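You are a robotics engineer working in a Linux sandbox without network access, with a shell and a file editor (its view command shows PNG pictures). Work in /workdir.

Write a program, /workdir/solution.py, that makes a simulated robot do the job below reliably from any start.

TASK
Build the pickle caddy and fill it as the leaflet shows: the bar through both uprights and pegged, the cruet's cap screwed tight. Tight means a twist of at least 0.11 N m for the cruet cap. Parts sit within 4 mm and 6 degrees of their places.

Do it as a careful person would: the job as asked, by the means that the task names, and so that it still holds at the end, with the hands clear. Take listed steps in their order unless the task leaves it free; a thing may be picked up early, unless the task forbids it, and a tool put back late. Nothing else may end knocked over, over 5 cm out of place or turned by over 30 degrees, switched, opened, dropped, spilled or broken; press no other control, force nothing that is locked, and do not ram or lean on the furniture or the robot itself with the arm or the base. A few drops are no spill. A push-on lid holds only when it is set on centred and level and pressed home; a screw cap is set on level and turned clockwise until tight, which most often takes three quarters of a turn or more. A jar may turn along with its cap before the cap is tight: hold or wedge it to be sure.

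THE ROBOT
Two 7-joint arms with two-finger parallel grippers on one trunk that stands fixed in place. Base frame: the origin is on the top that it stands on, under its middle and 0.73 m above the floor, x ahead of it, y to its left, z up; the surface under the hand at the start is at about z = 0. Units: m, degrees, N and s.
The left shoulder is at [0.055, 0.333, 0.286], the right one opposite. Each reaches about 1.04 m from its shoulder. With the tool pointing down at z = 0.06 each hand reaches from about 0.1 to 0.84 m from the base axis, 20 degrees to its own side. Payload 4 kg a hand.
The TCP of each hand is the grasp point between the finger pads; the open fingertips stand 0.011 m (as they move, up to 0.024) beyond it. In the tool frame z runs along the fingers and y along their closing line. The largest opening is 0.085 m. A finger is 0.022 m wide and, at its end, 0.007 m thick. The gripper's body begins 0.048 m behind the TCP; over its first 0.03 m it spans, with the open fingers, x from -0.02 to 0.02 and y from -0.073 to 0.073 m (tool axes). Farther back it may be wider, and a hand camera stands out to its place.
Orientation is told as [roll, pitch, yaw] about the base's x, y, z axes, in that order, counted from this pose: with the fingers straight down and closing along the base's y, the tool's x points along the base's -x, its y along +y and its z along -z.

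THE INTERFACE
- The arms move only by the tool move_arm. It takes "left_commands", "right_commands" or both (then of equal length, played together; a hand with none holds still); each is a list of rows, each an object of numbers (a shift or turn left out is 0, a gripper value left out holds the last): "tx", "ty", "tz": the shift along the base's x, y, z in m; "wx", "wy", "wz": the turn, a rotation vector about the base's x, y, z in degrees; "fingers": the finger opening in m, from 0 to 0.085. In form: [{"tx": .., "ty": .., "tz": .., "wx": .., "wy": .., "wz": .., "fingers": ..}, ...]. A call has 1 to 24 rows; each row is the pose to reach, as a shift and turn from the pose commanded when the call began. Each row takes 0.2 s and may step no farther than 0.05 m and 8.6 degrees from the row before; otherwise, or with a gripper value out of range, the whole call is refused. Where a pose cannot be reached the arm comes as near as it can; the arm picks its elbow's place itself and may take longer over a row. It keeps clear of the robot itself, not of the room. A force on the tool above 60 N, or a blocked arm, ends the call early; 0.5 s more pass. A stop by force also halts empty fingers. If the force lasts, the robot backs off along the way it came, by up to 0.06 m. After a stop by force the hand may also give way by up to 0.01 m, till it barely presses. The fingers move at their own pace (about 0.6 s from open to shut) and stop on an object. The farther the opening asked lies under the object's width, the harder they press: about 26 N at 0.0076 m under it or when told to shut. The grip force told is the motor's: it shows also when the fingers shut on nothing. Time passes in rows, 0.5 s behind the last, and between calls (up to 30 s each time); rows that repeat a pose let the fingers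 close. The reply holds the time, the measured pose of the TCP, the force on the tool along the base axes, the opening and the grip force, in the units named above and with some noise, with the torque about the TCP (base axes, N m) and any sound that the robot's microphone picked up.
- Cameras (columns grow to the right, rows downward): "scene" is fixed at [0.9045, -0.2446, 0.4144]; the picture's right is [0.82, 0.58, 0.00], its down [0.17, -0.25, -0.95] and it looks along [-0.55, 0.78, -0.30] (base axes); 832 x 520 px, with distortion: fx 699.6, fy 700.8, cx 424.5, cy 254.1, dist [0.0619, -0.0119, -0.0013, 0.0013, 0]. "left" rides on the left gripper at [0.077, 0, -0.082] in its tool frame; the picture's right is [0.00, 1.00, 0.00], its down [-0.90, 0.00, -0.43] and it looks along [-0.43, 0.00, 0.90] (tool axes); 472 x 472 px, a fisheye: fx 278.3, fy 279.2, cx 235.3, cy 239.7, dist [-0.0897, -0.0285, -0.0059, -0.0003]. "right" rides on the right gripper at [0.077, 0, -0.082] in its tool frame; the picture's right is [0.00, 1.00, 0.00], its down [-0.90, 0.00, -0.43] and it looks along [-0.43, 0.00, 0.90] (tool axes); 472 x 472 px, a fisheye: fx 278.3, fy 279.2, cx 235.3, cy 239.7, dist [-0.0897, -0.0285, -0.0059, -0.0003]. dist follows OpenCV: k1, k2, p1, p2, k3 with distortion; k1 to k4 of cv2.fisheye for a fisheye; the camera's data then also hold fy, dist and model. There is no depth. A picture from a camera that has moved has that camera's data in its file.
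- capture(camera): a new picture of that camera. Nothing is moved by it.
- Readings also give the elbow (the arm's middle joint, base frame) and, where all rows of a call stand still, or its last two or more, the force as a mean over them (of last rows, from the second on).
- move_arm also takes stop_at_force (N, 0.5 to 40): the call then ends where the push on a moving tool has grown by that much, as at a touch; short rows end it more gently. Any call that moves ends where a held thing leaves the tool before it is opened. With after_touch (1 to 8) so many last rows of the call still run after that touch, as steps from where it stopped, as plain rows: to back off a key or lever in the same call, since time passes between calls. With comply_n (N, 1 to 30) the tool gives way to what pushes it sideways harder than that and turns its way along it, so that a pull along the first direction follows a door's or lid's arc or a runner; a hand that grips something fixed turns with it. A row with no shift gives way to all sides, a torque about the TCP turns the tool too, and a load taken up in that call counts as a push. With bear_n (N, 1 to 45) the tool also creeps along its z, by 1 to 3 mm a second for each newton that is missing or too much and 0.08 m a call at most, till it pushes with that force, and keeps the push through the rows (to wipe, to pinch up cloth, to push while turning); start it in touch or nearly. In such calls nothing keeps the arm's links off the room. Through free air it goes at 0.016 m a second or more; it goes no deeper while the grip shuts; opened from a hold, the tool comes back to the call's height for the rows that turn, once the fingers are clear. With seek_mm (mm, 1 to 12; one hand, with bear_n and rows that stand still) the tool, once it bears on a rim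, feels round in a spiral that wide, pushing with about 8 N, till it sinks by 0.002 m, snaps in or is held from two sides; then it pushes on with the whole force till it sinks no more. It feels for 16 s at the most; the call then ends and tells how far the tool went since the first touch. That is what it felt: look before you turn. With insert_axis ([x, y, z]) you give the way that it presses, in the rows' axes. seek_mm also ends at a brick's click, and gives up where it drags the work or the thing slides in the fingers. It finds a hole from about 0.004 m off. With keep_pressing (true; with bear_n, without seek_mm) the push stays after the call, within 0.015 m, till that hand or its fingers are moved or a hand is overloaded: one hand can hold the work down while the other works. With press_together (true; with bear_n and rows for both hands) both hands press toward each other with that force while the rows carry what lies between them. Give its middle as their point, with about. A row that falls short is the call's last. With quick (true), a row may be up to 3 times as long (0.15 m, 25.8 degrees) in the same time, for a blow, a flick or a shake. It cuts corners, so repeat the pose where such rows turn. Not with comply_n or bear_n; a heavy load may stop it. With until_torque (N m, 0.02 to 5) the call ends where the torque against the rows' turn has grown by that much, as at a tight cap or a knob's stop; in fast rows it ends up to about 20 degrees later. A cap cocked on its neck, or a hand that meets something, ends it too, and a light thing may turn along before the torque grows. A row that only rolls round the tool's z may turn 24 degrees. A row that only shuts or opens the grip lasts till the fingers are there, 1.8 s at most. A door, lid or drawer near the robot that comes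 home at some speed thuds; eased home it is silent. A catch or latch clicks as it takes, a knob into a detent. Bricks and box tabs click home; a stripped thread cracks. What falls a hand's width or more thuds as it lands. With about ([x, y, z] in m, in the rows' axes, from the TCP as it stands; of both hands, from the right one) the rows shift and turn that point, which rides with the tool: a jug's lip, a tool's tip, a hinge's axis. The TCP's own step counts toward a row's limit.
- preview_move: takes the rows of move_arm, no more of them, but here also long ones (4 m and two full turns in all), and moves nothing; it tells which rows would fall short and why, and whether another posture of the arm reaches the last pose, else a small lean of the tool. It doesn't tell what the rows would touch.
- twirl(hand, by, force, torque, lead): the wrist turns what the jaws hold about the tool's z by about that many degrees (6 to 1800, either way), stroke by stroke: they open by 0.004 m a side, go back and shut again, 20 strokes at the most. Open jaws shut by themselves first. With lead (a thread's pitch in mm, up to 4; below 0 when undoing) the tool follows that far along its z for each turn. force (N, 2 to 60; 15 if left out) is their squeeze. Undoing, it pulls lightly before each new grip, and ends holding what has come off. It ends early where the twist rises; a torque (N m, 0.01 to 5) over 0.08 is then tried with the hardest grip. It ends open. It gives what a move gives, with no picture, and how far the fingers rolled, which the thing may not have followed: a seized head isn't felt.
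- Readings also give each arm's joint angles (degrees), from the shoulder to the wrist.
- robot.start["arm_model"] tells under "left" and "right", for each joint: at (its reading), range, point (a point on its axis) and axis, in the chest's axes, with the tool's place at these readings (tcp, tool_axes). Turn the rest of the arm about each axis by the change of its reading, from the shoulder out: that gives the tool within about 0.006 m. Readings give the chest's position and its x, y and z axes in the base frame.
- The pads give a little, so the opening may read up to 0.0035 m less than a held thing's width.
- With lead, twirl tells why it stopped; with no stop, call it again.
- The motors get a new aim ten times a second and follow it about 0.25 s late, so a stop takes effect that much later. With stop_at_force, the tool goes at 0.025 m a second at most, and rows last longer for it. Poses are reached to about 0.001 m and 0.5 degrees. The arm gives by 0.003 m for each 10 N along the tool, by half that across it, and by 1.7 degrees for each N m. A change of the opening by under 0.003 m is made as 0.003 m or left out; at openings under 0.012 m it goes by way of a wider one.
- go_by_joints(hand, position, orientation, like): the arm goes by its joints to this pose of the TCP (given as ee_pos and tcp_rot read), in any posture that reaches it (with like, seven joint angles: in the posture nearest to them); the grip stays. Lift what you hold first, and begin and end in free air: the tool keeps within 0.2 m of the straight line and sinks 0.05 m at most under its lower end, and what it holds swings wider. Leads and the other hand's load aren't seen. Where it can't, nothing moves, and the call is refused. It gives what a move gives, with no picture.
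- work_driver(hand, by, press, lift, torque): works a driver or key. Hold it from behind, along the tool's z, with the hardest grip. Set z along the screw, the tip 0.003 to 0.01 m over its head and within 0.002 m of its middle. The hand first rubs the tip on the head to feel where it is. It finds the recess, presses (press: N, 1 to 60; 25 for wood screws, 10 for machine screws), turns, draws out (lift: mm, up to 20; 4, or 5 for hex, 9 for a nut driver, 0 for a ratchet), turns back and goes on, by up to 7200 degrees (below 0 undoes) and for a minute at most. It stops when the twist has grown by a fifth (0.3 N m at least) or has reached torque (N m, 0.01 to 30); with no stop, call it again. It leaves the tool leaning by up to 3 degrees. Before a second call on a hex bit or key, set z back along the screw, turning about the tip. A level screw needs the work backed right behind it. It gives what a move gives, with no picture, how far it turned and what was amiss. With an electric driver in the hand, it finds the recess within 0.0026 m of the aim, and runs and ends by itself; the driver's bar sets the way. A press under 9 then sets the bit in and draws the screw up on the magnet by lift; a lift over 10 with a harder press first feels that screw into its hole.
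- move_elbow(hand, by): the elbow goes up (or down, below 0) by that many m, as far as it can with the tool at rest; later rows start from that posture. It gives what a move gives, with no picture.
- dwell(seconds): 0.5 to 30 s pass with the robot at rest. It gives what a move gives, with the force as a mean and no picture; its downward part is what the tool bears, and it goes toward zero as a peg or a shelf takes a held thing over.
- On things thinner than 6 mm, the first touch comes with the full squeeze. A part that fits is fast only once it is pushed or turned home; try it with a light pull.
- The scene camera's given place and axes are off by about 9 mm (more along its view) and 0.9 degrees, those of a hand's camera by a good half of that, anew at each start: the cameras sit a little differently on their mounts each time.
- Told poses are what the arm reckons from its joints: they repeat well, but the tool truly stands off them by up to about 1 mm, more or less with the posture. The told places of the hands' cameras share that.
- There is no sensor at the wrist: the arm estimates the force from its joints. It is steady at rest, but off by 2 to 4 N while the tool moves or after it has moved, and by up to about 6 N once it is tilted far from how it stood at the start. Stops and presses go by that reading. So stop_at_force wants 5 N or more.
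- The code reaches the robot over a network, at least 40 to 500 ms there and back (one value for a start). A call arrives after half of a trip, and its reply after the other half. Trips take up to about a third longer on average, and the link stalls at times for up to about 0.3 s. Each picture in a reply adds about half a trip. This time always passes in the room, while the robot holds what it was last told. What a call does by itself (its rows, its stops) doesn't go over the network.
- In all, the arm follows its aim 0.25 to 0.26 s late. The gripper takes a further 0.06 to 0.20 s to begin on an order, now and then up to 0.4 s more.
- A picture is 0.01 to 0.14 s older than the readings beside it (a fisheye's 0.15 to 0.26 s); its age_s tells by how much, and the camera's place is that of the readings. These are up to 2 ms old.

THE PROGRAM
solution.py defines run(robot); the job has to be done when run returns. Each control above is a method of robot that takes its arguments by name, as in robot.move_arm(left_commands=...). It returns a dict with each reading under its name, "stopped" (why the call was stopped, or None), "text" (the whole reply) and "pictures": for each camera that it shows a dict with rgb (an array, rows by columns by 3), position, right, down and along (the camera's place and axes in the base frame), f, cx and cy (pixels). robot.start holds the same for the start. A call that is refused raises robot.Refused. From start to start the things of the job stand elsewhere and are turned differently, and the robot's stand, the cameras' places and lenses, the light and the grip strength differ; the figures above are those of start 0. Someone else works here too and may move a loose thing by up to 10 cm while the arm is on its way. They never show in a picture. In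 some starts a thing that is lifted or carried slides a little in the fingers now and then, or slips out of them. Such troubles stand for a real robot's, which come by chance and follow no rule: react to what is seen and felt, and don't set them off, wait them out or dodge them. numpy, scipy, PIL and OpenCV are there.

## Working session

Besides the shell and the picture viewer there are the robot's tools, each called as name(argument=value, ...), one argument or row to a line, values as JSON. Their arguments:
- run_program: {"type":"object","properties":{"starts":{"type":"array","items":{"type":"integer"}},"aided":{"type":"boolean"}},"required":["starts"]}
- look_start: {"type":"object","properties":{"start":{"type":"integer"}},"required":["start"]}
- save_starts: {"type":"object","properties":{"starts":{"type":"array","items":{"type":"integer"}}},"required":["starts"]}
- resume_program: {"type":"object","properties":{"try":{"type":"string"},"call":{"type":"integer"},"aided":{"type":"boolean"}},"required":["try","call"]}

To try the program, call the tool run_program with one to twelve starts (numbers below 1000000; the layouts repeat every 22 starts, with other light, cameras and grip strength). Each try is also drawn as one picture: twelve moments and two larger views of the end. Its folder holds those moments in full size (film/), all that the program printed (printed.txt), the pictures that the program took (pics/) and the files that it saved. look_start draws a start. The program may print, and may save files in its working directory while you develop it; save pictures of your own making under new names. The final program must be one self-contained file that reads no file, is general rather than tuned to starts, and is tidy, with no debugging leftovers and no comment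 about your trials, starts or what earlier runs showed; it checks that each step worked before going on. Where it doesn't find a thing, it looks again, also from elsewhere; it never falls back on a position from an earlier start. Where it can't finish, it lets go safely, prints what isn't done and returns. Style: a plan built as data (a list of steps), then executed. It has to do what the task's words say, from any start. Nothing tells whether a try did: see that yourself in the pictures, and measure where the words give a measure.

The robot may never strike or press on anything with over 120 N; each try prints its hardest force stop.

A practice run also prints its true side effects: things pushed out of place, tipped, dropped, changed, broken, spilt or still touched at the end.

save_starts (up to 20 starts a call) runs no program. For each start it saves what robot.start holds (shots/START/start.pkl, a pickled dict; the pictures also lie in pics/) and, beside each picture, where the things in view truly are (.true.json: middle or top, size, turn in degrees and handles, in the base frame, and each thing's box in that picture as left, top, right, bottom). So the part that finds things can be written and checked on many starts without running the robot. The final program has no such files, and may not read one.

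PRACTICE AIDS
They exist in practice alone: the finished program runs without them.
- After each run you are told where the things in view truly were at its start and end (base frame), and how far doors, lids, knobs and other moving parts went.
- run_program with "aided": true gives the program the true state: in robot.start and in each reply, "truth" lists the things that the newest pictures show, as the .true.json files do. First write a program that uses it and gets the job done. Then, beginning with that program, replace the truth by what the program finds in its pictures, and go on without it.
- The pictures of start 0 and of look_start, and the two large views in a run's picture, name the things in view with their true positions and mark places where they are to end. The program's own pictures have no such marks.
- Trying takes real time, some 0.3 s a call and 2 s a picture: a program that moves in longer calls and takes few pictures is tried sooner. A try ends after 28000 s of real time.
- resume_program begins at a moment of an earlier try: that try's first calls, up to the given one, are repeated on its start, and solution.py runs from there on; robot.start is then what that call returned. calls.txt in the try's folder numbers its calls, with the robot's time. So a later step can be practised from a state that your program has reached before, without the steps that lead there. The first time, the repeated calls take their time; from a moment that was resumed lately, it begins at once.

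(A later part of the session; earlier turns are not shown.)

```bash
cd /workdir && ls && wc -l src/*.py dev/*.py && cat src/10_geometry.py src/20_parts.py
```

```text
build.sh
dev
lg.sh
pics
runs
shots
solution.py
src
start0
tab.py
tab2.py
   260 src/10_geometry.py
    80 src/20_parts.py
   129 src/30_views.py
   116 src/35_fit.py
   193 src/40_find.py
    87 src/50_arm.py
   192 src/55_plan.py
   336 src/60_work.py
    54 src/70_steps.py
    17 dev/e1.py
    35 dev/e2.py
    12 dev/e3.py
    66 dev/e4.py
    14 dev/e5.py
    12 dev/e6.py
     8 dev/e7.py
    13 dev/e8.py
    13 dev/ehead.py
    70 dev/load.py
    38 dev/mini.py
    23 dev/rec.py
    18 dev/t1.py
    31 dev/t2.py
    34 dev/t3.py
    34 dev/t4.py
    88 dev/trace.py
    24 dev/v.py
  1997 total
"""Builds the pickle caddy with the left arm and fills it as its leaflet shows.

The parts are found by fitting their known shapes to pictures of the hand camera. The job is
the list PLAN at the end of this file; each step is planned, carried out and checked in turn.
Lengths are in metres and angles in radians, but for tables that say otherwise.
"""
import functools
import itertools
from dataclasses import dataclass, field

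import cv2
import numpy as np
from scipy.spatial.transform import Rotation

MM = 0.001
DEG = np.pi / 180
X, Y, Z = np.eye(3)


class Trouble(Exception):
    """An attempt at a step did not work out."""


# ---------------------------------------------------------------- geometry

def norm(v):
    return np.sqrt(np.einsum("...i,...i", v, v))


def unit(v):
    v = np.asarray(v, float)
    return v / np.maximum(norm(v)[..., None], 1e-12)


def turn(vector):
    return Rotation.from_rotvec(vector).as_matrix()


def turn_vector(rotation):
    return Rotation.from_matrix(rotation).as_rotvec()


def swing(a, b):
    """The smallest rotation that takes direction a to direction b."""
    axis = np.cross(a, b)
    if norm(axis) < 1e-9:
        axis = np.cross(a, X if abs(a[0]) < 0.9 else Y)
    return turn(unit(axis) * angle_between(a, b))


def angle_between(a, b):
    return np.arctan2(norm(np.cross(a, b)), np.dot(a, b))


def wrap(angle):
    return (angle + np.pi) % (2 * np.pi) - np.pi


def frame(position=(0, 0, 0), rotation=None):
    pose = np.eye(4)
    pose[:3, 3] = position
    if rotation is not None:
        pose[:3, :3] = rotation
    return pose


def inverse(pose):
    return frame(-pose[:3, 3] @ pose[:3, :3], pose[:3, :3].T)


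def carry(pose, points):
    """Points given in the pose's axes, told in the outer axes."""
    return points @ pose[:3, :3].T + pose[:3, 3]


def local(pose, points):
    """Points given in the outer axes, told in the pose's axes."""
    return (points - pose[:3, 3]) @ pose[:3, :3]


def shifted(pose, shift):
    return frame(pose[:3, 3] + shift, pose[:3, :3])


def turned(pose, rotation, about):
    return frame(about + rotation @ (pose[:3, 3] - about), rotation @ pose[:3, :3])


def heading(direction):
    return np.arctan2(direction[1], direction[0])


def level(angle):
    return np.array([np.cos(angle), np.sin(angle), 0.0])


def tilt_of(pose):
    return angle_between(pose[:3, 2], Z)


def spread(low, high, step):
    """Evenly spaced middles of the pieces into which low..high is cut."""
    count = max(1, int(np.ceil((high - low) / step)))
    return low + (np.arange(count) + 0.5) * (high - low) / count


# ---------------------------------------------------------------- solids

class Solid:
    """A shape with a bounding box (low, high), a signed distance, skin points and edges."""
    low = high = skin = None
    round = False

    @property
    def middle(self):
        return (self.low + self.high) / 2

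    @property
    def radius(self):
        return norm(self.high - self.low) / 2

    def cuts(self, starts, directions, near, far, depth=0.15 * MM):
        """Which rays pass through the solid between the distances near and far."""
        slopes = np.where(np.abs(directions) < 1e-9, 1e-9, directions)
        a, b = (self.low + depth - starts) / slopes, (self.high - depth - starts) / slopes
        enter = np.maximum(np.minimum(a, b).max(axis=1), near)
        leave = np.minimum(np.maximum(a, b).min(axis=1), far)
        hit = leave > enter
        if hit.any():
            steps = enter[hit, None] + (leave - enter)[hit, None] * spread(0, 1, 1 / 24)
            points = starts[hit, None] + steps[..., None] * directions[hit, None]
            hit[hit] = self.distance(points).min(axis=1) < -depth
        return hit


class Lathe(Solid):
    """A solid of revolution about z; its profile (radius, height in mm) runs from foot to top."""
    round = True
    CELL, BORDER = 0.25 * MM, 10 * MM

    def __init__(self, profile):
        self.profile = np.array(profile, float) * MM
        radius, height = self.profile.max(axis=0)
        self.low, self.high = np.array([-radius, -radius, 0]), np.array([radius, radius, height])
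        runs = np.diff(self.profile, axis=0)
        self.normals = unit(np.c_[runs[:, 1], -runs[:, 0]])
        self.table = self._distance_table(radius, height)
        rings = [a + t * run for a, run in zip(self.profile, runs)
                 for t in np.r_[0, spread(0, 1, 5 * MM / norm(run))]]
        self.skin = np.vstack([self._ring(r, z, 5 * MM)[0] for r, z in rings])

    def _distance_table(self, radius, height):
        r, z = np.meshgrid(np.arange(0, radius + self.BORDER, self.CELL),
                           np.arange(-self.BORDER, height + self.BORDER, self.CELL), indexing="ij")
        grid = np.stack([r, z], axis=-1)
        nearest, inside = np.full(r.shape, np.inf), np.zeros(r.shape, bool)
        for a, b in zip(self.profile, self.profile[1:]):
            t = np.clip((grid - a) @ (b - a) / ((b - a) @ (b - a)), 0, 1)
            nearest = np.minimum(nearest, norm(grid - a - t[..., None] * (b - a)))
            if a[1] != b[1]:
                crossing = a[0] + (z - a[1]) * (b[0] - a[0]) / (b[1] - a[1])
                inside ^= ((a[1] > z) != (b[1] > z)) & (r < crossing)
        return np.where(inside, -nearest, nearest)

    @staticmethod
    def _ring(r, z, step):
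        angles = spread(0, 2 * np.pi, min(step / max(r, MM), 30 * DEG))
        outward = np.c_[np.cos(angles), np.sin(angles), 0 * angles]
        return r * outward + z * Z, outward

    def distance(self, points):
        r = np.hypot(points[..., 0], points[..., 1]) / self.CELL
        z = (points[..., 2] + self.BORDER) / self.CELL
        i, j = np.minimum(r, self.table.shape[0] - 1), np.clip(z, 0, self.table.shape[1] - 1)
        beyond = np.hypot(r - i, z - j) * self.CELL
        near = self.table[np.rint(i).astype(int), np.rint(j).astype(int)]
        return np.where(beyond > 0, np.maximum(near + 0.7 * beyond, beyond + self.BORDER * 0.9), near)

    def edges(self, eye, step):
        """Points and tangents of the rims and outlines that face the eye."""
        points, tangents = [], []
        for (r, z), before, after in zip(self.profile[1:-1], self.normals, self.normals[1:]):
            if before[0] * after[1] - before[1] * after[0] <= 0:
                continue
            ring, outward = self._ring(r, z, step)
            sight = np.c_[np.sum((eye - ring) * outward, axis=1), eye[2] - ring[:, 2]]
            first, second = sight @ before > 0, sight @ after > 0
            keep = (first | second) if before @ after < 0.6 else (first != second)
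            points.append(ring[keep])
            tangents.append(np.cross(Z, outward[keep]))
        for a, b, (out, up) in zip(self.profile, self.profile[1:], self.normals):
            grazing = (a[0] - up * (eye[2] - a[1]) / max(out, 1e-6)) / max(norm(eye[:2]), 1e-6)
            if out < 0.1 or abs(grazing) >= 1:
                continue
            along = a + spread(0, 1, step / norm(b - a))[:, None] * (b - a)
            for side in (-1, 1):
                outward = level(heading(eye) + side * np.arccos(grazing))
                points.append(along[:, :1] * outward + along[:, 1:] * Z)
                tangents.append(np.tile(unit((b - a)[0] * outward + (b - a)[1] * Z), (len(along), 1)))
        return np.vstack(points), np.vstack(tangents)


def box_distance(points, low, high):
    gap = np.maximum(low - points, points - high)
    return np.sqrt(np.square(np.maximum(gap, 0)).sum(axis=-1)) + np.minimum(gap.max(axis=-1), 0)


class Blocks(Solid):
    """Boxes (x0, x1, y0, y1, z0, z1) less box holes and upright bores (x, y, r, floor), in mm."""

    def __init__(self, boxes, holes=(), bores=(), outlined=True):
        self.boxes = [np.reshape(b, (3, 2)).T * MM for b in boxes]
        self.holes = [np.reshape(b, (3, 2)).T * MM for b in holes]
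        self.bores = np.reshape(bores, (-1, 4)) * MM
        self.low = np.min([b[0] for b in self.boxes], axis=0)
        self.high = np.max([b[1] for b in self.boxes], axis=0)
        if outlined:
            self.lines = self._outer_edges()
            self.skin = self._skin()

    def distance(self, points):
        d = np.min([box_distance(points, *b) for b in self.boxes], axis=0)
        for hole in self.holes:
            d = np.maximum(d, -box_distance(points, *hole))
        for x, y, r, floor in self.bores:
            wall = r - np.hypot(points[..., 0] - x, points[..., 1] - y)
            d = np.maximum(d, np.minimum(wall, points[..., 2] - floor))
        return d

    def _outer_edges(self):
        points, tangents = [], []
        holes = [np.clip(hole, self.low, self.high) for hole in self.holes]
        for box, axis, i, j in itertools.product(self.boxes + holes, range(3), (0, 1), (0, 1)):
            u, v = (axis + 1) % 3, (axis + 2) % 3
            line = np.zeros((len(spread(*box[:, axis], MM)), 3))
            line[:, axis], line[:, u], line[:, v] = spread(*box[:, axis], MM), box[i, u], box[j, v]
            filled = sum(self.distance(line + 0.2 * MM * (a * np.eye(3)[u] + b * np.eye(3)[v])) < 0
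                         for a in (-1, 1) for b in (-1, 1))
            points.append(line[filled == 1])
            tangents.append(np.tile(np.eye(3)[axis], (len(points[-1]), 1)))
        for x, y, r, _ in self.bores:
            ring, outward = Lathe._ring(r, self.high[2], MM)
            points.append(ring + (x, y, 0))
            tangents.append(np.cross(Z, outward))
        return np.vstack(points), np.vstack(tangents)

    def _skin(self):
        step = max(4 * MM, self.radius / 14)
        points = [self.lines[0][::int(step / MM)]]
        for box, axis, side in itertools.product(self.boxes, range(3), (0, 1)):
            ticks = [box[side:side + 1, k] if k == axis else spread(*box[:, k], step) for k in range(3)]
            face = np.array(list(itertools.product(*ticks)))
            points.append(face[np.abs(self.distance(face)) < 1e-6])
        return np.vstack(points)

    def edges(self, eye, step):
        every = max(1, int(round(step / MM)))
        return self.lines[0][every // 2::every], self.lines[1][every // 2::every]


# ---------------------------------------------------------------- the parts (sizes in mm)

BOARD_TOP = 12 * MM
WELLS = {"cruet": (-36, 36, 23.7, 6), "shaker": (36, 36, 17.7, 6),
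         "white crock": (-36, -35, 28.7, 6), "blue crock": (36, -35, 28.7, 6)}
SLOT_X, PEG_X, WINDOW_Z = 88, 100, 126

BASE = Blocks([(-105, 105, -75, 75, 0, 24)],
              [(x - 5.3, x + 5.3, -18.3, 18.3, 6, 30) for x in (-SLOT_X, SLOT_X)], list(WELLS.values()))
UPRIGHT = Blocks([(-5, 5, -28, 28, 18, 146), (-5, 5, -18, 18, 0, 18)],
                 [(-9, 9, -9, 9, WINDOW_Z - 9, WINDOW_Z + 9)])
PEG = Blocks([(-3.5, 3.5, -12, 12, 22, 52), (-3.5, 3.5, -3.5, 3.5, 0, 22)])
BAR = Blocks([(-125, 125, -8, 8, -8, 8)], [(x - 4.1, x + 4.1, -4.1, 4.1, -12, 12) for x in (-PEG_X, PEG_X)])
CROCK = Lathe([(0, 0), (28, 0), (28, 52), (24.5, 52), (24.5, 30), (0, 30)])
LID = Lathe([(0, 0), (24.5, 0), (24.5, 5), (28, 5), (28, 8), (14, 12), (7.8, 12), (7.8, 26), (0, 26)])
CRUET = Lathe([(0, 0), (23, 0), (23, 51), (14, 62), (10.6, 62), (10.6, 74), (8, 74), (8, 73), (0, 73)])
CAP = Lathe([(0, 12), (12, 12), (12, 0), (16, 0), (16, 14), (14, 17), (9, 19), (3.5, 20), (2.5, 28), (0, 28)])
SHAKER = Lathe([(0, 0), (17, 0), (17, 56.5), (17.3, 56.5), (17.3, 59.5), (17, 59.5), (17, 78), (13, 78),
                (13, 80), (0, 80)])
TABLE = Blocks([(-3000, 0, -1500, 1500, -30, 0)], outlined=False)
BOARD = Blocks([(-150, 150, -360, 360, 0, 12)])
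LEAFLET = Blocks([(-328, 0, -210, 210, -2, 0)])
LEAFLET_SLOPE = 54 * DEG
LEAFLET_STAND = Blocks([(-328, 0, -210, 210, -190, 0)])
COLUMN = Lathe([(0, 0), (50, 0), (50, 330), (0, 330)])
RACKS = {UPRIGHT: Blocks([(-11, 11, -24, 24, 0, 16)]), PEG: Blocks([(-9, 9, -9, 9, 0, 18)])}


@dataclass(eq=False)
class Thing:
    """Something in the room, with the pose at which it is believed to be."""
    name: str
    solid: Solid
    paint: str = None
    pose: np.ndarray = None

    @property
    def centre(self):
        return carry(self.pose, self.solid.middle)

    def distance(self, points):
        return self.solid.distance(local(self.pose, points))

    def at(self, pose):
        return Thing(self.name, self.solid, self.paint, pose)


PARTS = {"base": (BASE, "wood"), "upright 1": (UPRIGHT, "wood"), "upright 2": (UPRIGHT, "wood"),
         "bar": (BAR, "teak"), "shaker": (SHAKER, "yellow red"), "cruet": (CRUET, "brown"),
         "blue crock": (CROCK, "blue red"), "blue lid": (LID, "blue"),
         "white crock": (CROCK, "cream white"), "white lid": (LID, "white"),
         "peg 1": (PEG, "red"), "peg 2": (PEG, "red"), "cap": (CAP, "red")}


# ---------------------------------------------------------------- the hand (tool axes, mm)

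CAMERA_PLACE = np.array([77, 0, -82]) * MM


def fingertip(opening):
    """How far the fingertips stand beyond the TCP."""
    return np.sqrt((57 * MM) ** 2 - (opening / 2 - 4.9 * MM) ** 2) - 32.3 * MM


def hand_boxes(opening):
    """The hand as boxes: first the two pads and the two fingers, then links, body and cameras."""
    half, tip = opening / 2 / MM, fingertip(opening) / MM
    knuckle_y, knuckle_z = np.interp(half, (0, 25, 42.5), (63, 69, 69)), np.interp(half, (0, 42.5), (-63, -92))
    one_side = [(-11, 11, half, half + 7, tip - 38, tip), (-11, 11, half + 7, half + 13, tip - 38, tip - 5),
                (-15, 15, half + 1, half + 20, tip - 45, tip - 36), (-15, 15, half + 1, half + 33, tip - 54, tip - 42)]
    for t in (0.17, 0.5, 0.83):
        z = tip - 50 + t * (knuckle_z - tip + 50)
        outer = half + 33 + min(1, t + 0.17) * (knuckle_y - half - 33)
        inner = max(0, half + 1 - (t + 0.17) * half * 1.1)
        one_side.append((-19, 19, inner, max(outer, half + 33), z - 9, z + 9))
    both = [b for x0, x1, y0, y1, z0, z1 in one_side for b in ((x0, x1, y0, y1, z0, z1), (x0, x1, -y1, -y0, z0, z1))]
    return both + [(-17, 17, -30, 30, -100, -48), (-36, 36, -38, 38, -165, -98), (-56, -30, -20, 20, -122, -82),
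                   (62, 98, -14, 14, -118, -82), (35, 76, -46, 46, -168, -130), (-44, 44, -44, 44, -330, -165)]
```

```bash
cd /workdir && cat src/30_views.py src/35_fit.py
```

```text
# ---------------------------------------------------------------- pictures

def ramp(value, zero, one):
    return np.clip((value - zero) / (one - zero), 0, 1)


def band(value, a, b, c, d):
    return ramp(value, a, b) * ramp(value, d, c)


PAINTS = {
    "red": lambda hue, sat, light: band(hue, -22, -12, 9, 14) * ramp(sat, 0.35, 0.55) * ramp(light, 0.12, 0.25),
    "brown": lambda hue, sat, light: band(hue, 2, 9, 28, 36) * ramp(sat, 0.2, 0.36) * band(light, 0.04, 0.1, 0.75, 0.95),
    "teak": lambda hue, sat, light: band(hue, 8, 14, 30, 35) * ramp(sat, 0.28, 0.42) * ramp(light, 0.15, 0.3),
    "wood": lambda hue, sat, light: band(hue, 24, 31, 62, 72) * band(sat, 0.1, 0.2, 0.74, 0.86) * ramp(light, 0.2, 0.35),
    "yellow": lambda hue, sat, light: band(hue, 28, 36, 60, 70) * ramp(sat, 0.58, 0.72) * ramp(light, 0.15, 0.3),
    "blue": lambda hue, sat, light: band(hue, -165, -152, -122, -108) * ramp(sat, 0.25, 0.42) * ramp(light, 0.05, 0.12),
    "cream": lambda hue, sat, light: band(hue, 10, 28, 65, 90) * band(sat, 0.03, 0.07, 0.26, 0.34) * ramp(light, 0.3, 0.5),
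    "white": lambda hue, sat, light: ramp(sat, 0.18, 0.11) * ramp(light, 0.85, 1.2),
    "grey": lambda hue, sat, light: ramp(sat, 0.4, 0.25),
    "black": lambda hue, sat, light: ramp(sat, 0.45, 0.3) * ramp(light, 0.75, 0.55),
}


class Mount:
    """How the hand camera truly sits, against where it is told to sit."""

    def __init__(self):
        self.offset = np.eye(4)


class View:
    """One picture of the hand camera."""

    def __init__(self, picture, tool, opening, mount):
        axes = Rotation.from_matrix(np.array([picture["right"], picture["down"], picture["along"]]).T)
        self.told, self.mount, self.tool = frame(picture["position"], axes.as_matrix()), mount, tool
        self.focal = np.array([picture["f"], picture["fy"]])
        self.middle = np.array([picture["cx"], picture["cy"]])
        self.lens = np.r_[1, picture["dist"]]
        boxes = hand_boxes(opening)
        self.hand = [Thing("hand", Blocks(part, outlined=False), pose=tool)
                     for part in (boxes[0:4:2], boxes[1:4:2], boxes[4:14:2], boxes[5:14:2], boxes[14:15])]
        self.rgb = np.asarray(picture["rgb"], np.uint8)
        smooth = cv2.GaussianBlur(self.rgb.astype(np.float32), (0, 0), 0.7)
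        smooth = smooth / self._table_colour(smooth)
        hue, sat, light = cv2.split(cv2.cvtColor(smooth, cv2.COLOR_RGB2HSV))
        self.tones = (hue + 180) % 360 - 180, sat, light
        red, green, blue = cv2.split(smooth)
        self.shades = cv2.merge([(red + green + blue) / 3, 0.8 * (red - green), 0.6 * (green - blue)])
        self._paints = {}
        self.past_hand = np.ones(self.rgb.shape[:2], np.float32)
        for box in boxes[:15]:
            corners = np.array(list(itertools.product(*np.reshape(box, (3, 2))))) * MM
            cv2.fillConvexPoly(self.past_hand, self.hull(carry(tool, corners)), 0)
        self.past_hand = cv2.erode(self.past_hand, np.ones((15, 15)))

    @staticmethod
    def _table_colour(image):
        pixels = image[:image.shape[0] * 2 // 3:3, ::3].reshape(-1, 3)
        top = pixels.max(axis=1)
        grey = pixels[(top - pixels.min(axis=1) < 0.2 * top) & (top > 110) & (top < 250)]
        if len(grey) < 100:
            return np.full(3, 200, np.float32)
        cast = np.median(grey / grey.mean(axis=1, keepdims=True), axis=0)
        return (cast * max(160, np.percentile(grey.mean(axis=1), 65))).astype(np.float32)

    @property
    def pose(self):
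        return self.told @ self.mount.offset

    @property
    def eye(self):
        return self.pose[:3, 3]

    def paint(self, names):
        """For each pixel, how well its colour suits one of those paints."""
        if names not in self._paints:
            suits = np.max([PAINTS[name](*self.tones) for name in names.split()], axis=0)
            self._paints[names] = suits.astype(np.float32)
        return self._paints[names]

    def _bend(self, angle):
        return angle * np.polynomial.polynomial.polyval(angle * angle, self.lens)

    def lens_pixels(self, seen):
        off_axis = np.maximum(np.hypot(seen[..., 0], seen[..., 1]), 1e-9)
        angle = np.arctan2(off_axis, seen[..., 2])
        bent = self._bend(np.minimum(angle, 1.15)) + np.maximum(angle - 1.15, 0)
        return seen[..., :2] * (bent / off_axis)[..., None] * self.focal + self.middle

    def pixels(self, points):
        return self.lens_pixels(local(self.pose, points))

    def hull(self, points):
        return cv2.convexHull(np.rint(self.pixels(points)).astype(np.int32))

    def rays(self, pixels):
        flat = (np.asarray(pixels, float) - self.middle) / self.focal
        angles = np.linspace(0, 1.15, 200)
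        angle = np.interp(norm(flat), self._bend(angles), angles)[..., None]
        return np.concatenate([unit(flat) * np.sin(angle), np.cos(angle)], axis=-1) @ self.pose[:3, :3].T

    def table_x(self):
        """For each pixel, the x at which its ray meets the table's level."""
        rays = self.rays(np.indices(self.rgb.shape[1::-1]).T)
        return self.eye[0] - rays[..., 0] * self.eye[2] / np.minimum(rays[..., 2], -0.05)

    def shows(self, pixels):
        size = np.array(self.rgb.shape[1::-1])
        return np.all((pixels > 4) & (pixels < size - 5), axis=-1) & (norm((pixels - self.middle) / self.focal) < 0.88)

    def hidden(self, points, things, margin=0.0):
        """Which points lie behind one of the things, or within the margin of doing so."""
        result = np.zeros(len(points), bool)
        for thing in things:
            starts, eye = local(thing.pose, points), local(thing.pose, self.eye)
            result |= thing.solid.cuts(starts, unit(eye - starts), MM + 2 * margin, norm(eye - starts), 0.15 * MM - margin)
        return result


def sample(image, pixels):
    """The image's values at an array of pixel positions."""
    flat = np.asarray(pixels, np.float32).reshape(-1, pixels.shape[-2], 2)
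    values = cv2.remap(image, flat, None, cv2.INTER_LINEAR, borderMode=cv2.BORDER_REPLICATE)
    return values.reshape(pixels.shape[:-1] + image.shape[2:])


# ---------------------------------------------------------------- fitting shapes to pictures

class Outline:
    """The edges of a thing that one view should show."""

    def __init__(self, view, thing, others=()):
        self.view, self.thing = view, thing
        eye = local(thing.pose, view.eye)
        pixel = norm(eye - thing.solid.middle) / view.focal[0]
        points, tangents = thing.solid.edges(eye, max(MM, 2 * pixel, thing.solid.radius / 70))
        for things, margin in (([], 0), ([thing], 0), (view.hand, 1.2 * MM), (others, 0.5 * MM + pixel)):
            placed = carry(thing.pose, points)
            keep = ~view.hidden(placed, things, margin) if things else view.shows(view.pixels(placed))
            points, tangents = points[keep], tangents[keep]
        sight = unit(points - eye)
        across = np.cross(tangents, sight)
        keep = norm(across) > 0.25
        self.points, sight, across = points[keep], sight[keep], unit(across[keep])
        ahead, behind = (thing.solid.cuts(self.points + side * 1.5 * pixel * across, sight, -1, 1) for side in (1, -1))
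        self.rim = ahead != behind
        self.outward = np.where((ahead & ~behind)[:, None], -across, across)

    def __len__(self):
        return len(self.points)

    def search(self, reach):
        """Looks for each point's edge within so many pixels; keeps its place and how clear it is."""
        view, pose = self.view, self.thing.pose
        pixels = view.pixels(carry(pose, self.points))
        self.normals = unit(view.pixels(carry(pose, self.points + MM * self.outward)) - pixels)
        steps = np.arange(-reach - 3, reach + 3.1, 0.5)
        lines = pixels[:, None] + steps[:, None] * self.normals[:, None]
        beside = self.normals[:, None, ::-1] * (0.8, -0.8)
        shades = (sample(view.shades, lines + beside) + sample(view.shades, lines - beside)) / 2
        slope = norm(shades[:, 2:] - shades[:, :-2])
        strength = slope[:, 5:-5]
        peaks = (strength >= slope[:, 4:-6]) & (strength > slope[:, 6:-4])
        paint = sample(view.paint(self.thing.paint), lines)
        within, beyond = (paint[:, :-12] + paint[:, 2:-10]) / 2, (paint[:, 12:] + paint[:, 10:-2]) / 2
        suits = np.where(self.rim[:, None], within * (1 - 0.55 * beyond), 0.7 * np.maximum(within, beyond))
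        clear = peaks * strength ** 2 / (strength ** 2 + 0.025 ** 2) * (0.2 + 0.8 * suits)
        favour = (0.6 + 0.4 * strength / (strength + 0.1)) * np.exp(-0.7 * (steps[6:-6] / reach) ** 2)
        rows, best = np.arange(len(self)), np.argmax(clear * favour, axis=1)
        a, b, c = (slope[rows, best + 5 + k] for k in (-1, 0, 1))
        self.offsets = steps[best + 6] + 0.25 * np.clip((c - a) / np.maximum(2 * b - a - c, 1e-9), -2, 2)
        self.found = pixels + self.offsets[:, None] * self.normals
        self.clear = clear[rows, best]

    def equations(self, spread_px):
        """Weighted misses, and how they change with the thing's pose and with the camera's mount."""
        view, camera = self.view, self.view.pose
        placed = carry(self.thing.pose, self.points)
        seen = local(camera, placed)
        pixels = view.lens_pixels(seen)
        slopes = np.stack([np.sum((view.lens_pixels(seen + 1e-5 * axis) - pixels) * self.normals, axis=1) / 1e-5
                           for axis in (X, Y, Z)], axis=1)
        misses = np.sum((self.found - pixels) * self.normals, axis=1)
        weights = np.sqrt(self.clear / (1 + (misses / spread_px) ** 2) ** 2)
        outer = slopes @ camera[:3, :3].T
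        by_thing = np.c_[outer, np.cross(placed - self.thing.centre, outer)]
        by_mount = -np.c_[slopes, np.cross(seen, slopes)]
        return weights * misses, weights[:, None] * by_thing, weights[:, None] * by_mount


@dataclass
class Belief:
    """How far a thing may lie from a pose: shifts in mm and turns in degrees along the axes."""
    pose: np.ndarray
    shifts: tuple = (20, 20, 20)
    turns: tuple = (30, 30, 30)
    axes: np.ndarray = field(default_factory=lambda: np.eye(3))

    def equations(self, thing):
        gaps = np.r_[carry(self.pose, thing.solid.middle) - thing.centre,
                     turn_vector(self.pose[:3, :3] @ thing.pose[:3, :3].T)]
        rows = np.kron(np.eye(2), self.axes.T) / np.r_[np.multiply(self.shifts, MM), np.multiply(self.turns, DEG)][:, None]
        return rows @ gaps, rows


def fit(thing, views, belief=None, others=(), reaches=(6, 4, 2.5, 2), mount=None):
    """Moves the thing (and the mount, if given) till its edges lie on those in the views."""
    belief = belief or Belief(thing.pose)
    for number, reach in enumerate(reaches):
        if number == 0 or reaches[number - 1] > 2.6:
            outlines = [o for o in (Outline(view, thing, others) for view in views) if len(o) > 3]
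        for outline in outlines:
            outline.search(reach)
        for _ in range(2):
            gaps, rows = belief.equations(thing)
            misses, slopes = [gaps], [np.c_[rows, np.zeros((6, 6))]]
            for outline in outlines:
                miss, by_thing, by_mount = outline.equations(0.45 * reach)
                misses.append(miss)
                slopes.append(np.c_[by_thing, by_mount])
            if mount is not None:
                leeway = np.repeat([5 * MM, DEG], 3)
                misses.append(-np.r_[mount.offset[:3, 3], turn_vector(mount.offset[:3, :3])] / leeway)
                slopes.append(np.c_[np.zeros((6, 6)), np.diag(1 / leeway)])
            step = np.linalg.lstsq(np.vstack(slopes)[:, :6 if mount is None else 12], np.concatenate(misses), rcond=None)[0]
            thing.pose = shifted(turned(thing.pose, turn(step[3:6]), thing.centre), step[:3])
            if mount is not None:
                mount.offset = mount.offset @ frame(step[6:9], turn(step[9:]))
    return agreement(outlines)


def agreement(outlines):
    """The share of the outlines' points that lie on a fitting edge; inner edges count less."""
    met, total = 0.0, 8.0
    for outline in outlines:
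        outline.search(2)
        weights = np.where(outline.rim, 1.0, 0.35)
        met += np.sum(weights * np.minimum(outline.clear / 0.55, 1) * np.exp(-(outline.offsets / 1.1) ** 2))
        total += weights.sum()
    return met / total
```

```bash
cd /workdir && cat src/40_find.py src/50_arm.py
```

```text
# ---------------------------------------------------------------- finding things

MAP_CELL = 3 * MM


def ground(points, others):
    """The height of what lies under the points: the table, the board or the base."""
    height = np.zeros(points.shape[:-1])
    for slab in (other for other in others if other.solid in (BOARD, BASE)):
        over = np.all(np.abs(local(slab.pose, points)[..., :2]) < slab.solid.high[:2], axis=-1)
        height[over] = np.maximum(height[over], slab.pose[2, 3] + slab.solid.high[2])
    return height


def settled(solid, rotations, spot, others):
    """For each rotation, the pose in which the solid touches the ground with its middle over the spot."""
    middle = solid.skin.mean(axis=0)
    points = np.einsum("kij,nj->kni", rotations, solid.skin - middle) + (spot[0], spot[1], 0)
    heights = (ground(points, others) - points[..., 2]).max(axis=1)
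    return [frame((spot[0], spot[1], z) - rotation @ middle, rotation) for z, rotation in zip(heights, rotations)]


def plain_rests(solid):
    """The poses in which a solid stands or lies on the board."""
    if solid in (BOARD, LEAFLET):
        return [frame(rotation=turn((solid is LEAFLET) * LEAFLET_SLOPE * Y))]
    rotations = [np.eye(3)]
    if solid in (CRUET, SHAKER, UPRIGHT, PEG, BAR):
        rotations.append(turn(90 * DEG * (X if solid is BAR else Y)))
    return [shifted(pose, BOARD_TOP * Z) for pose in settled(solid, np.array(rotations), (0, 0), [])]


def round_rests(solid, spot, others):
    """The poses in which a round solid over that spot tips no further."""
    poses = []
    for yaw in spread(0, np.pi, 18 * DEG):
        rotations = Rotation.from_rotvec(np.radians(np.arange(0, 360, 6))[:, None] * level(yaw)).as_matrix()
        ring = settled(solid, rotations, spot, others)
        heights = np.array([carry(pose, solid.skin.mean(axis=0))[2] for pose in ring])
        lowest = np.min([np.roll(heights, k) for k in (-2, -1, 1, 2)], axis=0)
        poses += [pose for pose, stays in zip(ring, heights < lowest + 0.3 * MM) if stays]
    return poses


def telling_pixels(view, others):
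    """The pixels that show neither the hand, nor a known part, nor the floor beyond the table."""
    mask = view.past_hand.copy()
    for other in others:
        if other.solid is TABLE:
            mask *= 1 - view.paint("brown red") * (view.table_x > other.pose[0, 3] - 2 * MM)
        elif other.name in PARTS and other.solid is not BASE and (other.centre - view.eye) @ view.pose[:3, 2] > 50 * MM:
            cv2.fillConvexPoly(mask, view.hull(carry(other.pose, other.solid.skin)), 0)
    return mask


def paint_map(views, masks, paint, points):
    """How well each point suits the paint, as a mean over the views."""
    total, weight = 0.0, 2.0
    for view, mask in zip(views, masks):
        pixels = view.pixels(points)
        seen = view.shows(pixels) * sample(mask, pixels) / np.maximum(norm(points - view.eye), 0.3) ** 2
        total, weight = total + seen * sample(view.paint(paint), pixels), weight + seen
    return (total / weight).astype(np.float32)


def map_cells(area):
    xs, ys = np.meshgrid(*(np.arange(low, high, MAP_CELL) for low, high in area.T), indexing="ij")
    return np.stack([xs, ys, 0 * xs], axis=-1)


def table_edge(views, board):
    """The x at which the grey of the table ends in front of the board."""
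    cells = map_cells(board.centre[:2] + np.array([[0.16, -0.36], [0.4, 0.36]]))
    grey = np.median(paint_map(views, [view.past_hand for view in views], "grey", cells), axis=1)
    return cells[np.argmax(np.cumsum(grey - 0.5)), 0, 0]


def footprint_kernel(points):
    """Weights that reward paint just within the points' hull and punish it just outside."""
    half = int(norm(points).max() / MAP_CELL) + 7
    inside = np.zeros((2 * half + 1, 2 * half + 1), np.uint8)
    hull = cv2.convexHull(np.rint(16 * (points[:, ::-1] / MAP_CELL + half)).astype(np.int32))
    cv2.fillConvexPoly(inside, hull, 1, shift=4)
    brush = cv2.getStructuringElement(cv2.MORPH_ELLIPSE, (11, 11))
    outer, inner = cv2.dilate(inside, brush) - inside, inside - cv2.erode(inside, brush)
    return (inner / inner.sum() - 0.85 * outer / outer.sum()).astype(np.float32)


def guesses(thing, views, area, others, count):
    """Rough poses at which the paint seen from above suits the thing's footprint, best first."""
    cells, masks = map_cells(area), [telling_pixels(view, others) for view in views]
    solid, found = thing.solid, []
    for rest in plain_rests(solid):
        skin = carry(rest, solid.skin)
        low, high = (0, 12 * MM) if solid is LEAFLET else np.percentile(skin[:, 2], (50, 85))
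        image = np.minimum(*(paint_map(views, masks, thing.paint, cells + height * Z) for height in (low, high)))
        outline = skin[(skin[:, 2] > low - 15 * MM) & (skin[:, 2] < high + 15 * MM)]
        step = min(30 * DEG, 8 * MM / norm(outline[:, :2]).max())
        yaws = np.arange(-np.pi / 2, np.pi / 2, step)
        if solid.round and tilt_of(rest) < DEG:
            yaws = yaws[:1]
        elif solid is LEAFLET:
            yaws = yaws[np.abs(yaws) < 15 * DEG]
        scores = np.array([cv2.filter2D(image, -1, footprint_kernel((outline @ turn(yaw * Z).T)[:, :2]),
                                        borderType=cv2.BORDER_REPLICATE) for yaw in yaws])
        best = scores.max(axis=0)
        for other in (other for other in others if other.solid not in (TABLE, BOARD)):
            near = norm((cells - other.centre)[..., :2]) < other.solid.radius + 30 * MM
            best[near] *= other.distance(cells[near] + low * Z) > 0.7 * solid.high[:2].min()
        for _ in range(count):
            cell = np.unravel_index(best.argmax(), best.shape)
            found.append((best[cell], frame(cells[cell], turn(yaws[scores[:, cell[0], cell[1]].argmax()] * Z)) @ rest))
            best[norm(cells - cells[cell]) < min(solid.radius * 1.3, 60 * MM)] = 0
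    found.sort(key=lambda guess: -guess[0])
    return [pose for score, pose in found[:count] if score > max(0.06, 0.4 * found[0][0])]


def best_views(views, point, count=4):
    """The nearest views that show the point."""
    def shows(view):
        pixel = view.pixels(point[None])
        return view.shows(pixel)[0] and sample(view.past_hand, pixel)[0] > 0.5

    return sorted(filter(shows, views), key=lambda view: norm(view.eye - point))[:count]


def cover(thing, views):
    """How well the thing's silhouettes cover its paint and nothing else."""
    total, points = 0.0, carry(thing.pose, thing.solid.skin[::3])
    for view in views:
        hull = view.hull(points)
        left, top = np.maximum(hull.min(axis=0)[0], 0)
        right, bottom = hull.max(axis=0)[0] + 1
        paint = view.paint(thing.paint)[top:max(bottom, top), left:max(right, left)]
        if paint.size:
            mask = cv2.fillConvexPoly(np.zeros_like(paint), hull - (left, top), 1)
            total += np.sum(mask * (paint - 0.45)) * norm(thing.centre - view.eye) ** 2
    return total


def best_cover(thing, views):
    """The thing's pose, shifted over the ground to where it covers its paint best."""
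    pose = thing.pose
    for step in np.array([8, 6, 4, 2.5, 1.5]) * MM:
        nearby = [pose] + [shifted(pose, step * level(angle)) for angle in spread(0, 2 * np.pi, 61 * DEG)]
        pose = max(nearby, key=lambda pose: cover(thing.at(pose), views))
    return pose


def ways_to_lie(thing, views, others):
    """The poses near the thing's rough one that are worth a close fit."""
    solid, middle = thing.solid, thing.solid.skin.mean(axis=0)
    spot = carry(thing.pose, middle)
    if solid in (BOARD, LEAFLET):
        return [thing.pose]
    if not solid.round:
        yaws = (0, 180) if solid is BASE or tilt_of(thing.pose) > DEG else (0, 60, 120) if solid is PEG else (0,)
        rotations = np.array([turn(yaw * DEG * Z) @ thing.pose[:3, :3] for yaw in yaws])
        return settled(solid, rotations, spot, [other for other in others if other.solid is BOARD])
    spot = carry(best_cover(thing.at(frame((spot[0], spot[1], ground(spot[None], others)[0]))), views), middle)
    chosen = [frame((spot[0], spot[1], ground(spot[None], others)[0]))]
    rests = sorted(round_rests(solid, spot, others), key=lambda pose: -cover(thing.at(pose), views))
    for low, high, apart in ((5, 45, 12), (45, 110, 50), (110, 181, 40))[:3 if solid in (LID, CAP) else 2]:
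        kind = [pose for pose in rests if low < tilt_of(pose) / DEG < high]
        chosen += kind[:1] + [pose for pose in kind if angle_between(pose[:3, 2], kind[0][:3, 2]) > apart * DEG][:1]
    return chosen[:1] + [best_cover(thing.at(pose), views) for pose in chosen[1:]]


def at_rest(thing):
    """How far a thing that rests in about this pose may differ from it."""
    if thing.solid in (BASE, BOARD, LEAFLET):
        return Belief(thing.pose, (20, 20, 0.01), (0.01, 0.01, 10))
    if not thing.solid.round:
        return Belief(thing.pose, (8, 8, 0.2), (0.4, 0.4, 15))
    if tilt_of(thing.pose) < DEG or (abs(tilt_of(thing.pose) - 90 * DEG) < DEG and thing.solid in (CRUET, SHAKER)):
        return Belief(thing.pose, (8, 8, 0.05), (0.02, 0.02, 15))
    return Belief(thing.pose, (8, 8, 1.5), (5, 5, 15))


def match(thing, views, others):
    """Fits the thing from a rough pose, whichever way it lies; tells how well that went, and the pose."""
    reaches = (9, 6, 4, 2.5, 2)
    if thing.solid not in (BASE, BOARD, LEAFLET):
        views, reaches = best_views(views, thing.centre), (6, 4, 2.5, 2)
    trials = [thing.at(pose) for pose in ways_to_lie(thing, views, others)]
    results = [(fit(trial, views, at_rest(trial), others, reaches), trial.pose) for trial in trials]
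    return max(results, key=lambda result: result[0] - 0.04 * (tilt_of(result[1]) > DEG) - 0.03 * tilt_of(result[1]))


def search(thing, views, others, area, count=3):
    """Fits of the thing in the area, as pairs of how well it fits and its pose, best first."""
    results = [match(thing.at(pose), views, others) for pose in guesses(thing, views, area, others, count)]
    return sorted(results, key=lambda result: -result[0])
# ---------------------------------------------------------------- moving an arm

POINTING_DOWN = np.diag([-1.0, 1.0, -1.0])
WIDE_OPEN = 85 * MM


def tool_axes(yaw, lean=(0, 0, 0)):
    return turn(lean) @ turn(yaw * Z) @ POINTING_DOWN


def backed(tool, distance):
    return shifted(tool, -distance * tool[:3, 2])


def gap_between(a, b):
    """The distance and the angle between two poses."""
    return norm(b[:3, 3] - a[:3, 3]), norm(turn_vector(b[:3, :3] @ a[:3, :3].T))


def line(start, end, step=45 * MM, angle=8 * DEG):
    """Poses along the straight way from start (left out) to end."""
    distance, rotation = gap_between(start, end)
    count = max(1, int(np.ceil(max(distance / step, rotation / angle))))
    shift, spin = end[:3, 3] - start[:3, 3], turn_vector(end[:3, :3] @ start[:3, :3].T)
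    return [frame(start[:3, 3] + shift * k / count, turn(spin * k / count) @ start[:3, :3])
            for k in range(1, count + 1)]


def rows_through(poses, step=45 * MM, angle=8 * DEG):
    """Evenly paced poses along a chain of poses, the first left out."""
    pieces = [pose for a, b in zip(poses, poses[1:]) for pose in line(a, b, step / 6, angle / 6)]
    rows = [poses[0]]
    for pose, following in zip(pieces, pieces[1:]):
        distance, rotation = gap_between(rows[-1], following)
        if distance > step or rotation > angle:
            rows.append(pose)
    return rows[1:] + [poses[-1]]


class Arm:
    """The readings and the moves of one arm."""

    def __init__(self, robot, side):
        self.robot, self.side = robot, side
        self.note(robot.start)

    def note(self, reply):
        def read(name):
            return np.array(reply[f"{self.side}_{name}"], float)

        rotation = Rotation.from_euler("xyz", read("tcp_rot"), degrees=True).as_matrix()
        self.pose = frame(read("ee_pos"), rotation @ POINTING_DOWN)
        self.opening, self.force, self.torque = float(read("opening")), read("wrist_force"), read("torque")
        self.stopped = reply["stopped"]

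    def _commands(self, poses, opening):
        rows = []
        for pose in poses:
            step = np.r_[pose[:3, 3] - self.pose[:3, 3], turn_vector(pose[:3, :3] @ self.pose[:3, :3].T) / DEG]
            rows.append(dict(zip(("tx", "ty", "tz", "wx", "wy", "wz"), map(float, step))))
            if opening is not None:
                rows[-1]["fingers"] = float(np.clip(opening, 0, WIDE_OPEN))
        return {f"{self.side}_commands": rows}

    def play(self, poses, opening=None, **options):
        """Plays the poses as rows; tells whether all of them ran."""
        while poses:
            rows, poses = poses[:24], poses[24:]
            self.note(self.robot.move_arm(**self._commands(rows, opening), **options))
            if self.stopped:
                return False
            if poses:
                poses = line(self.pose, poses[0]) + poses[1:]
        return True

    def move(self, pose, step=45 * MM, opening=None, **options):
        return self.play(line(self.pose, pose, step), opening, **options)

    def roll(self, angle, step=22 * DEG, **options):
        """Turns the tool about its own axis."""
        return self.play(line(self.pose, self.pose @ frame(rotation=turn(angle * Z)), angle=step), **options)

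    def set_opening(self, opening):
        self.play([self.pose], opening)

    def rest(self, seconds=0.5):
        self.note(self.robot.dwell(seconds=seconds))
```

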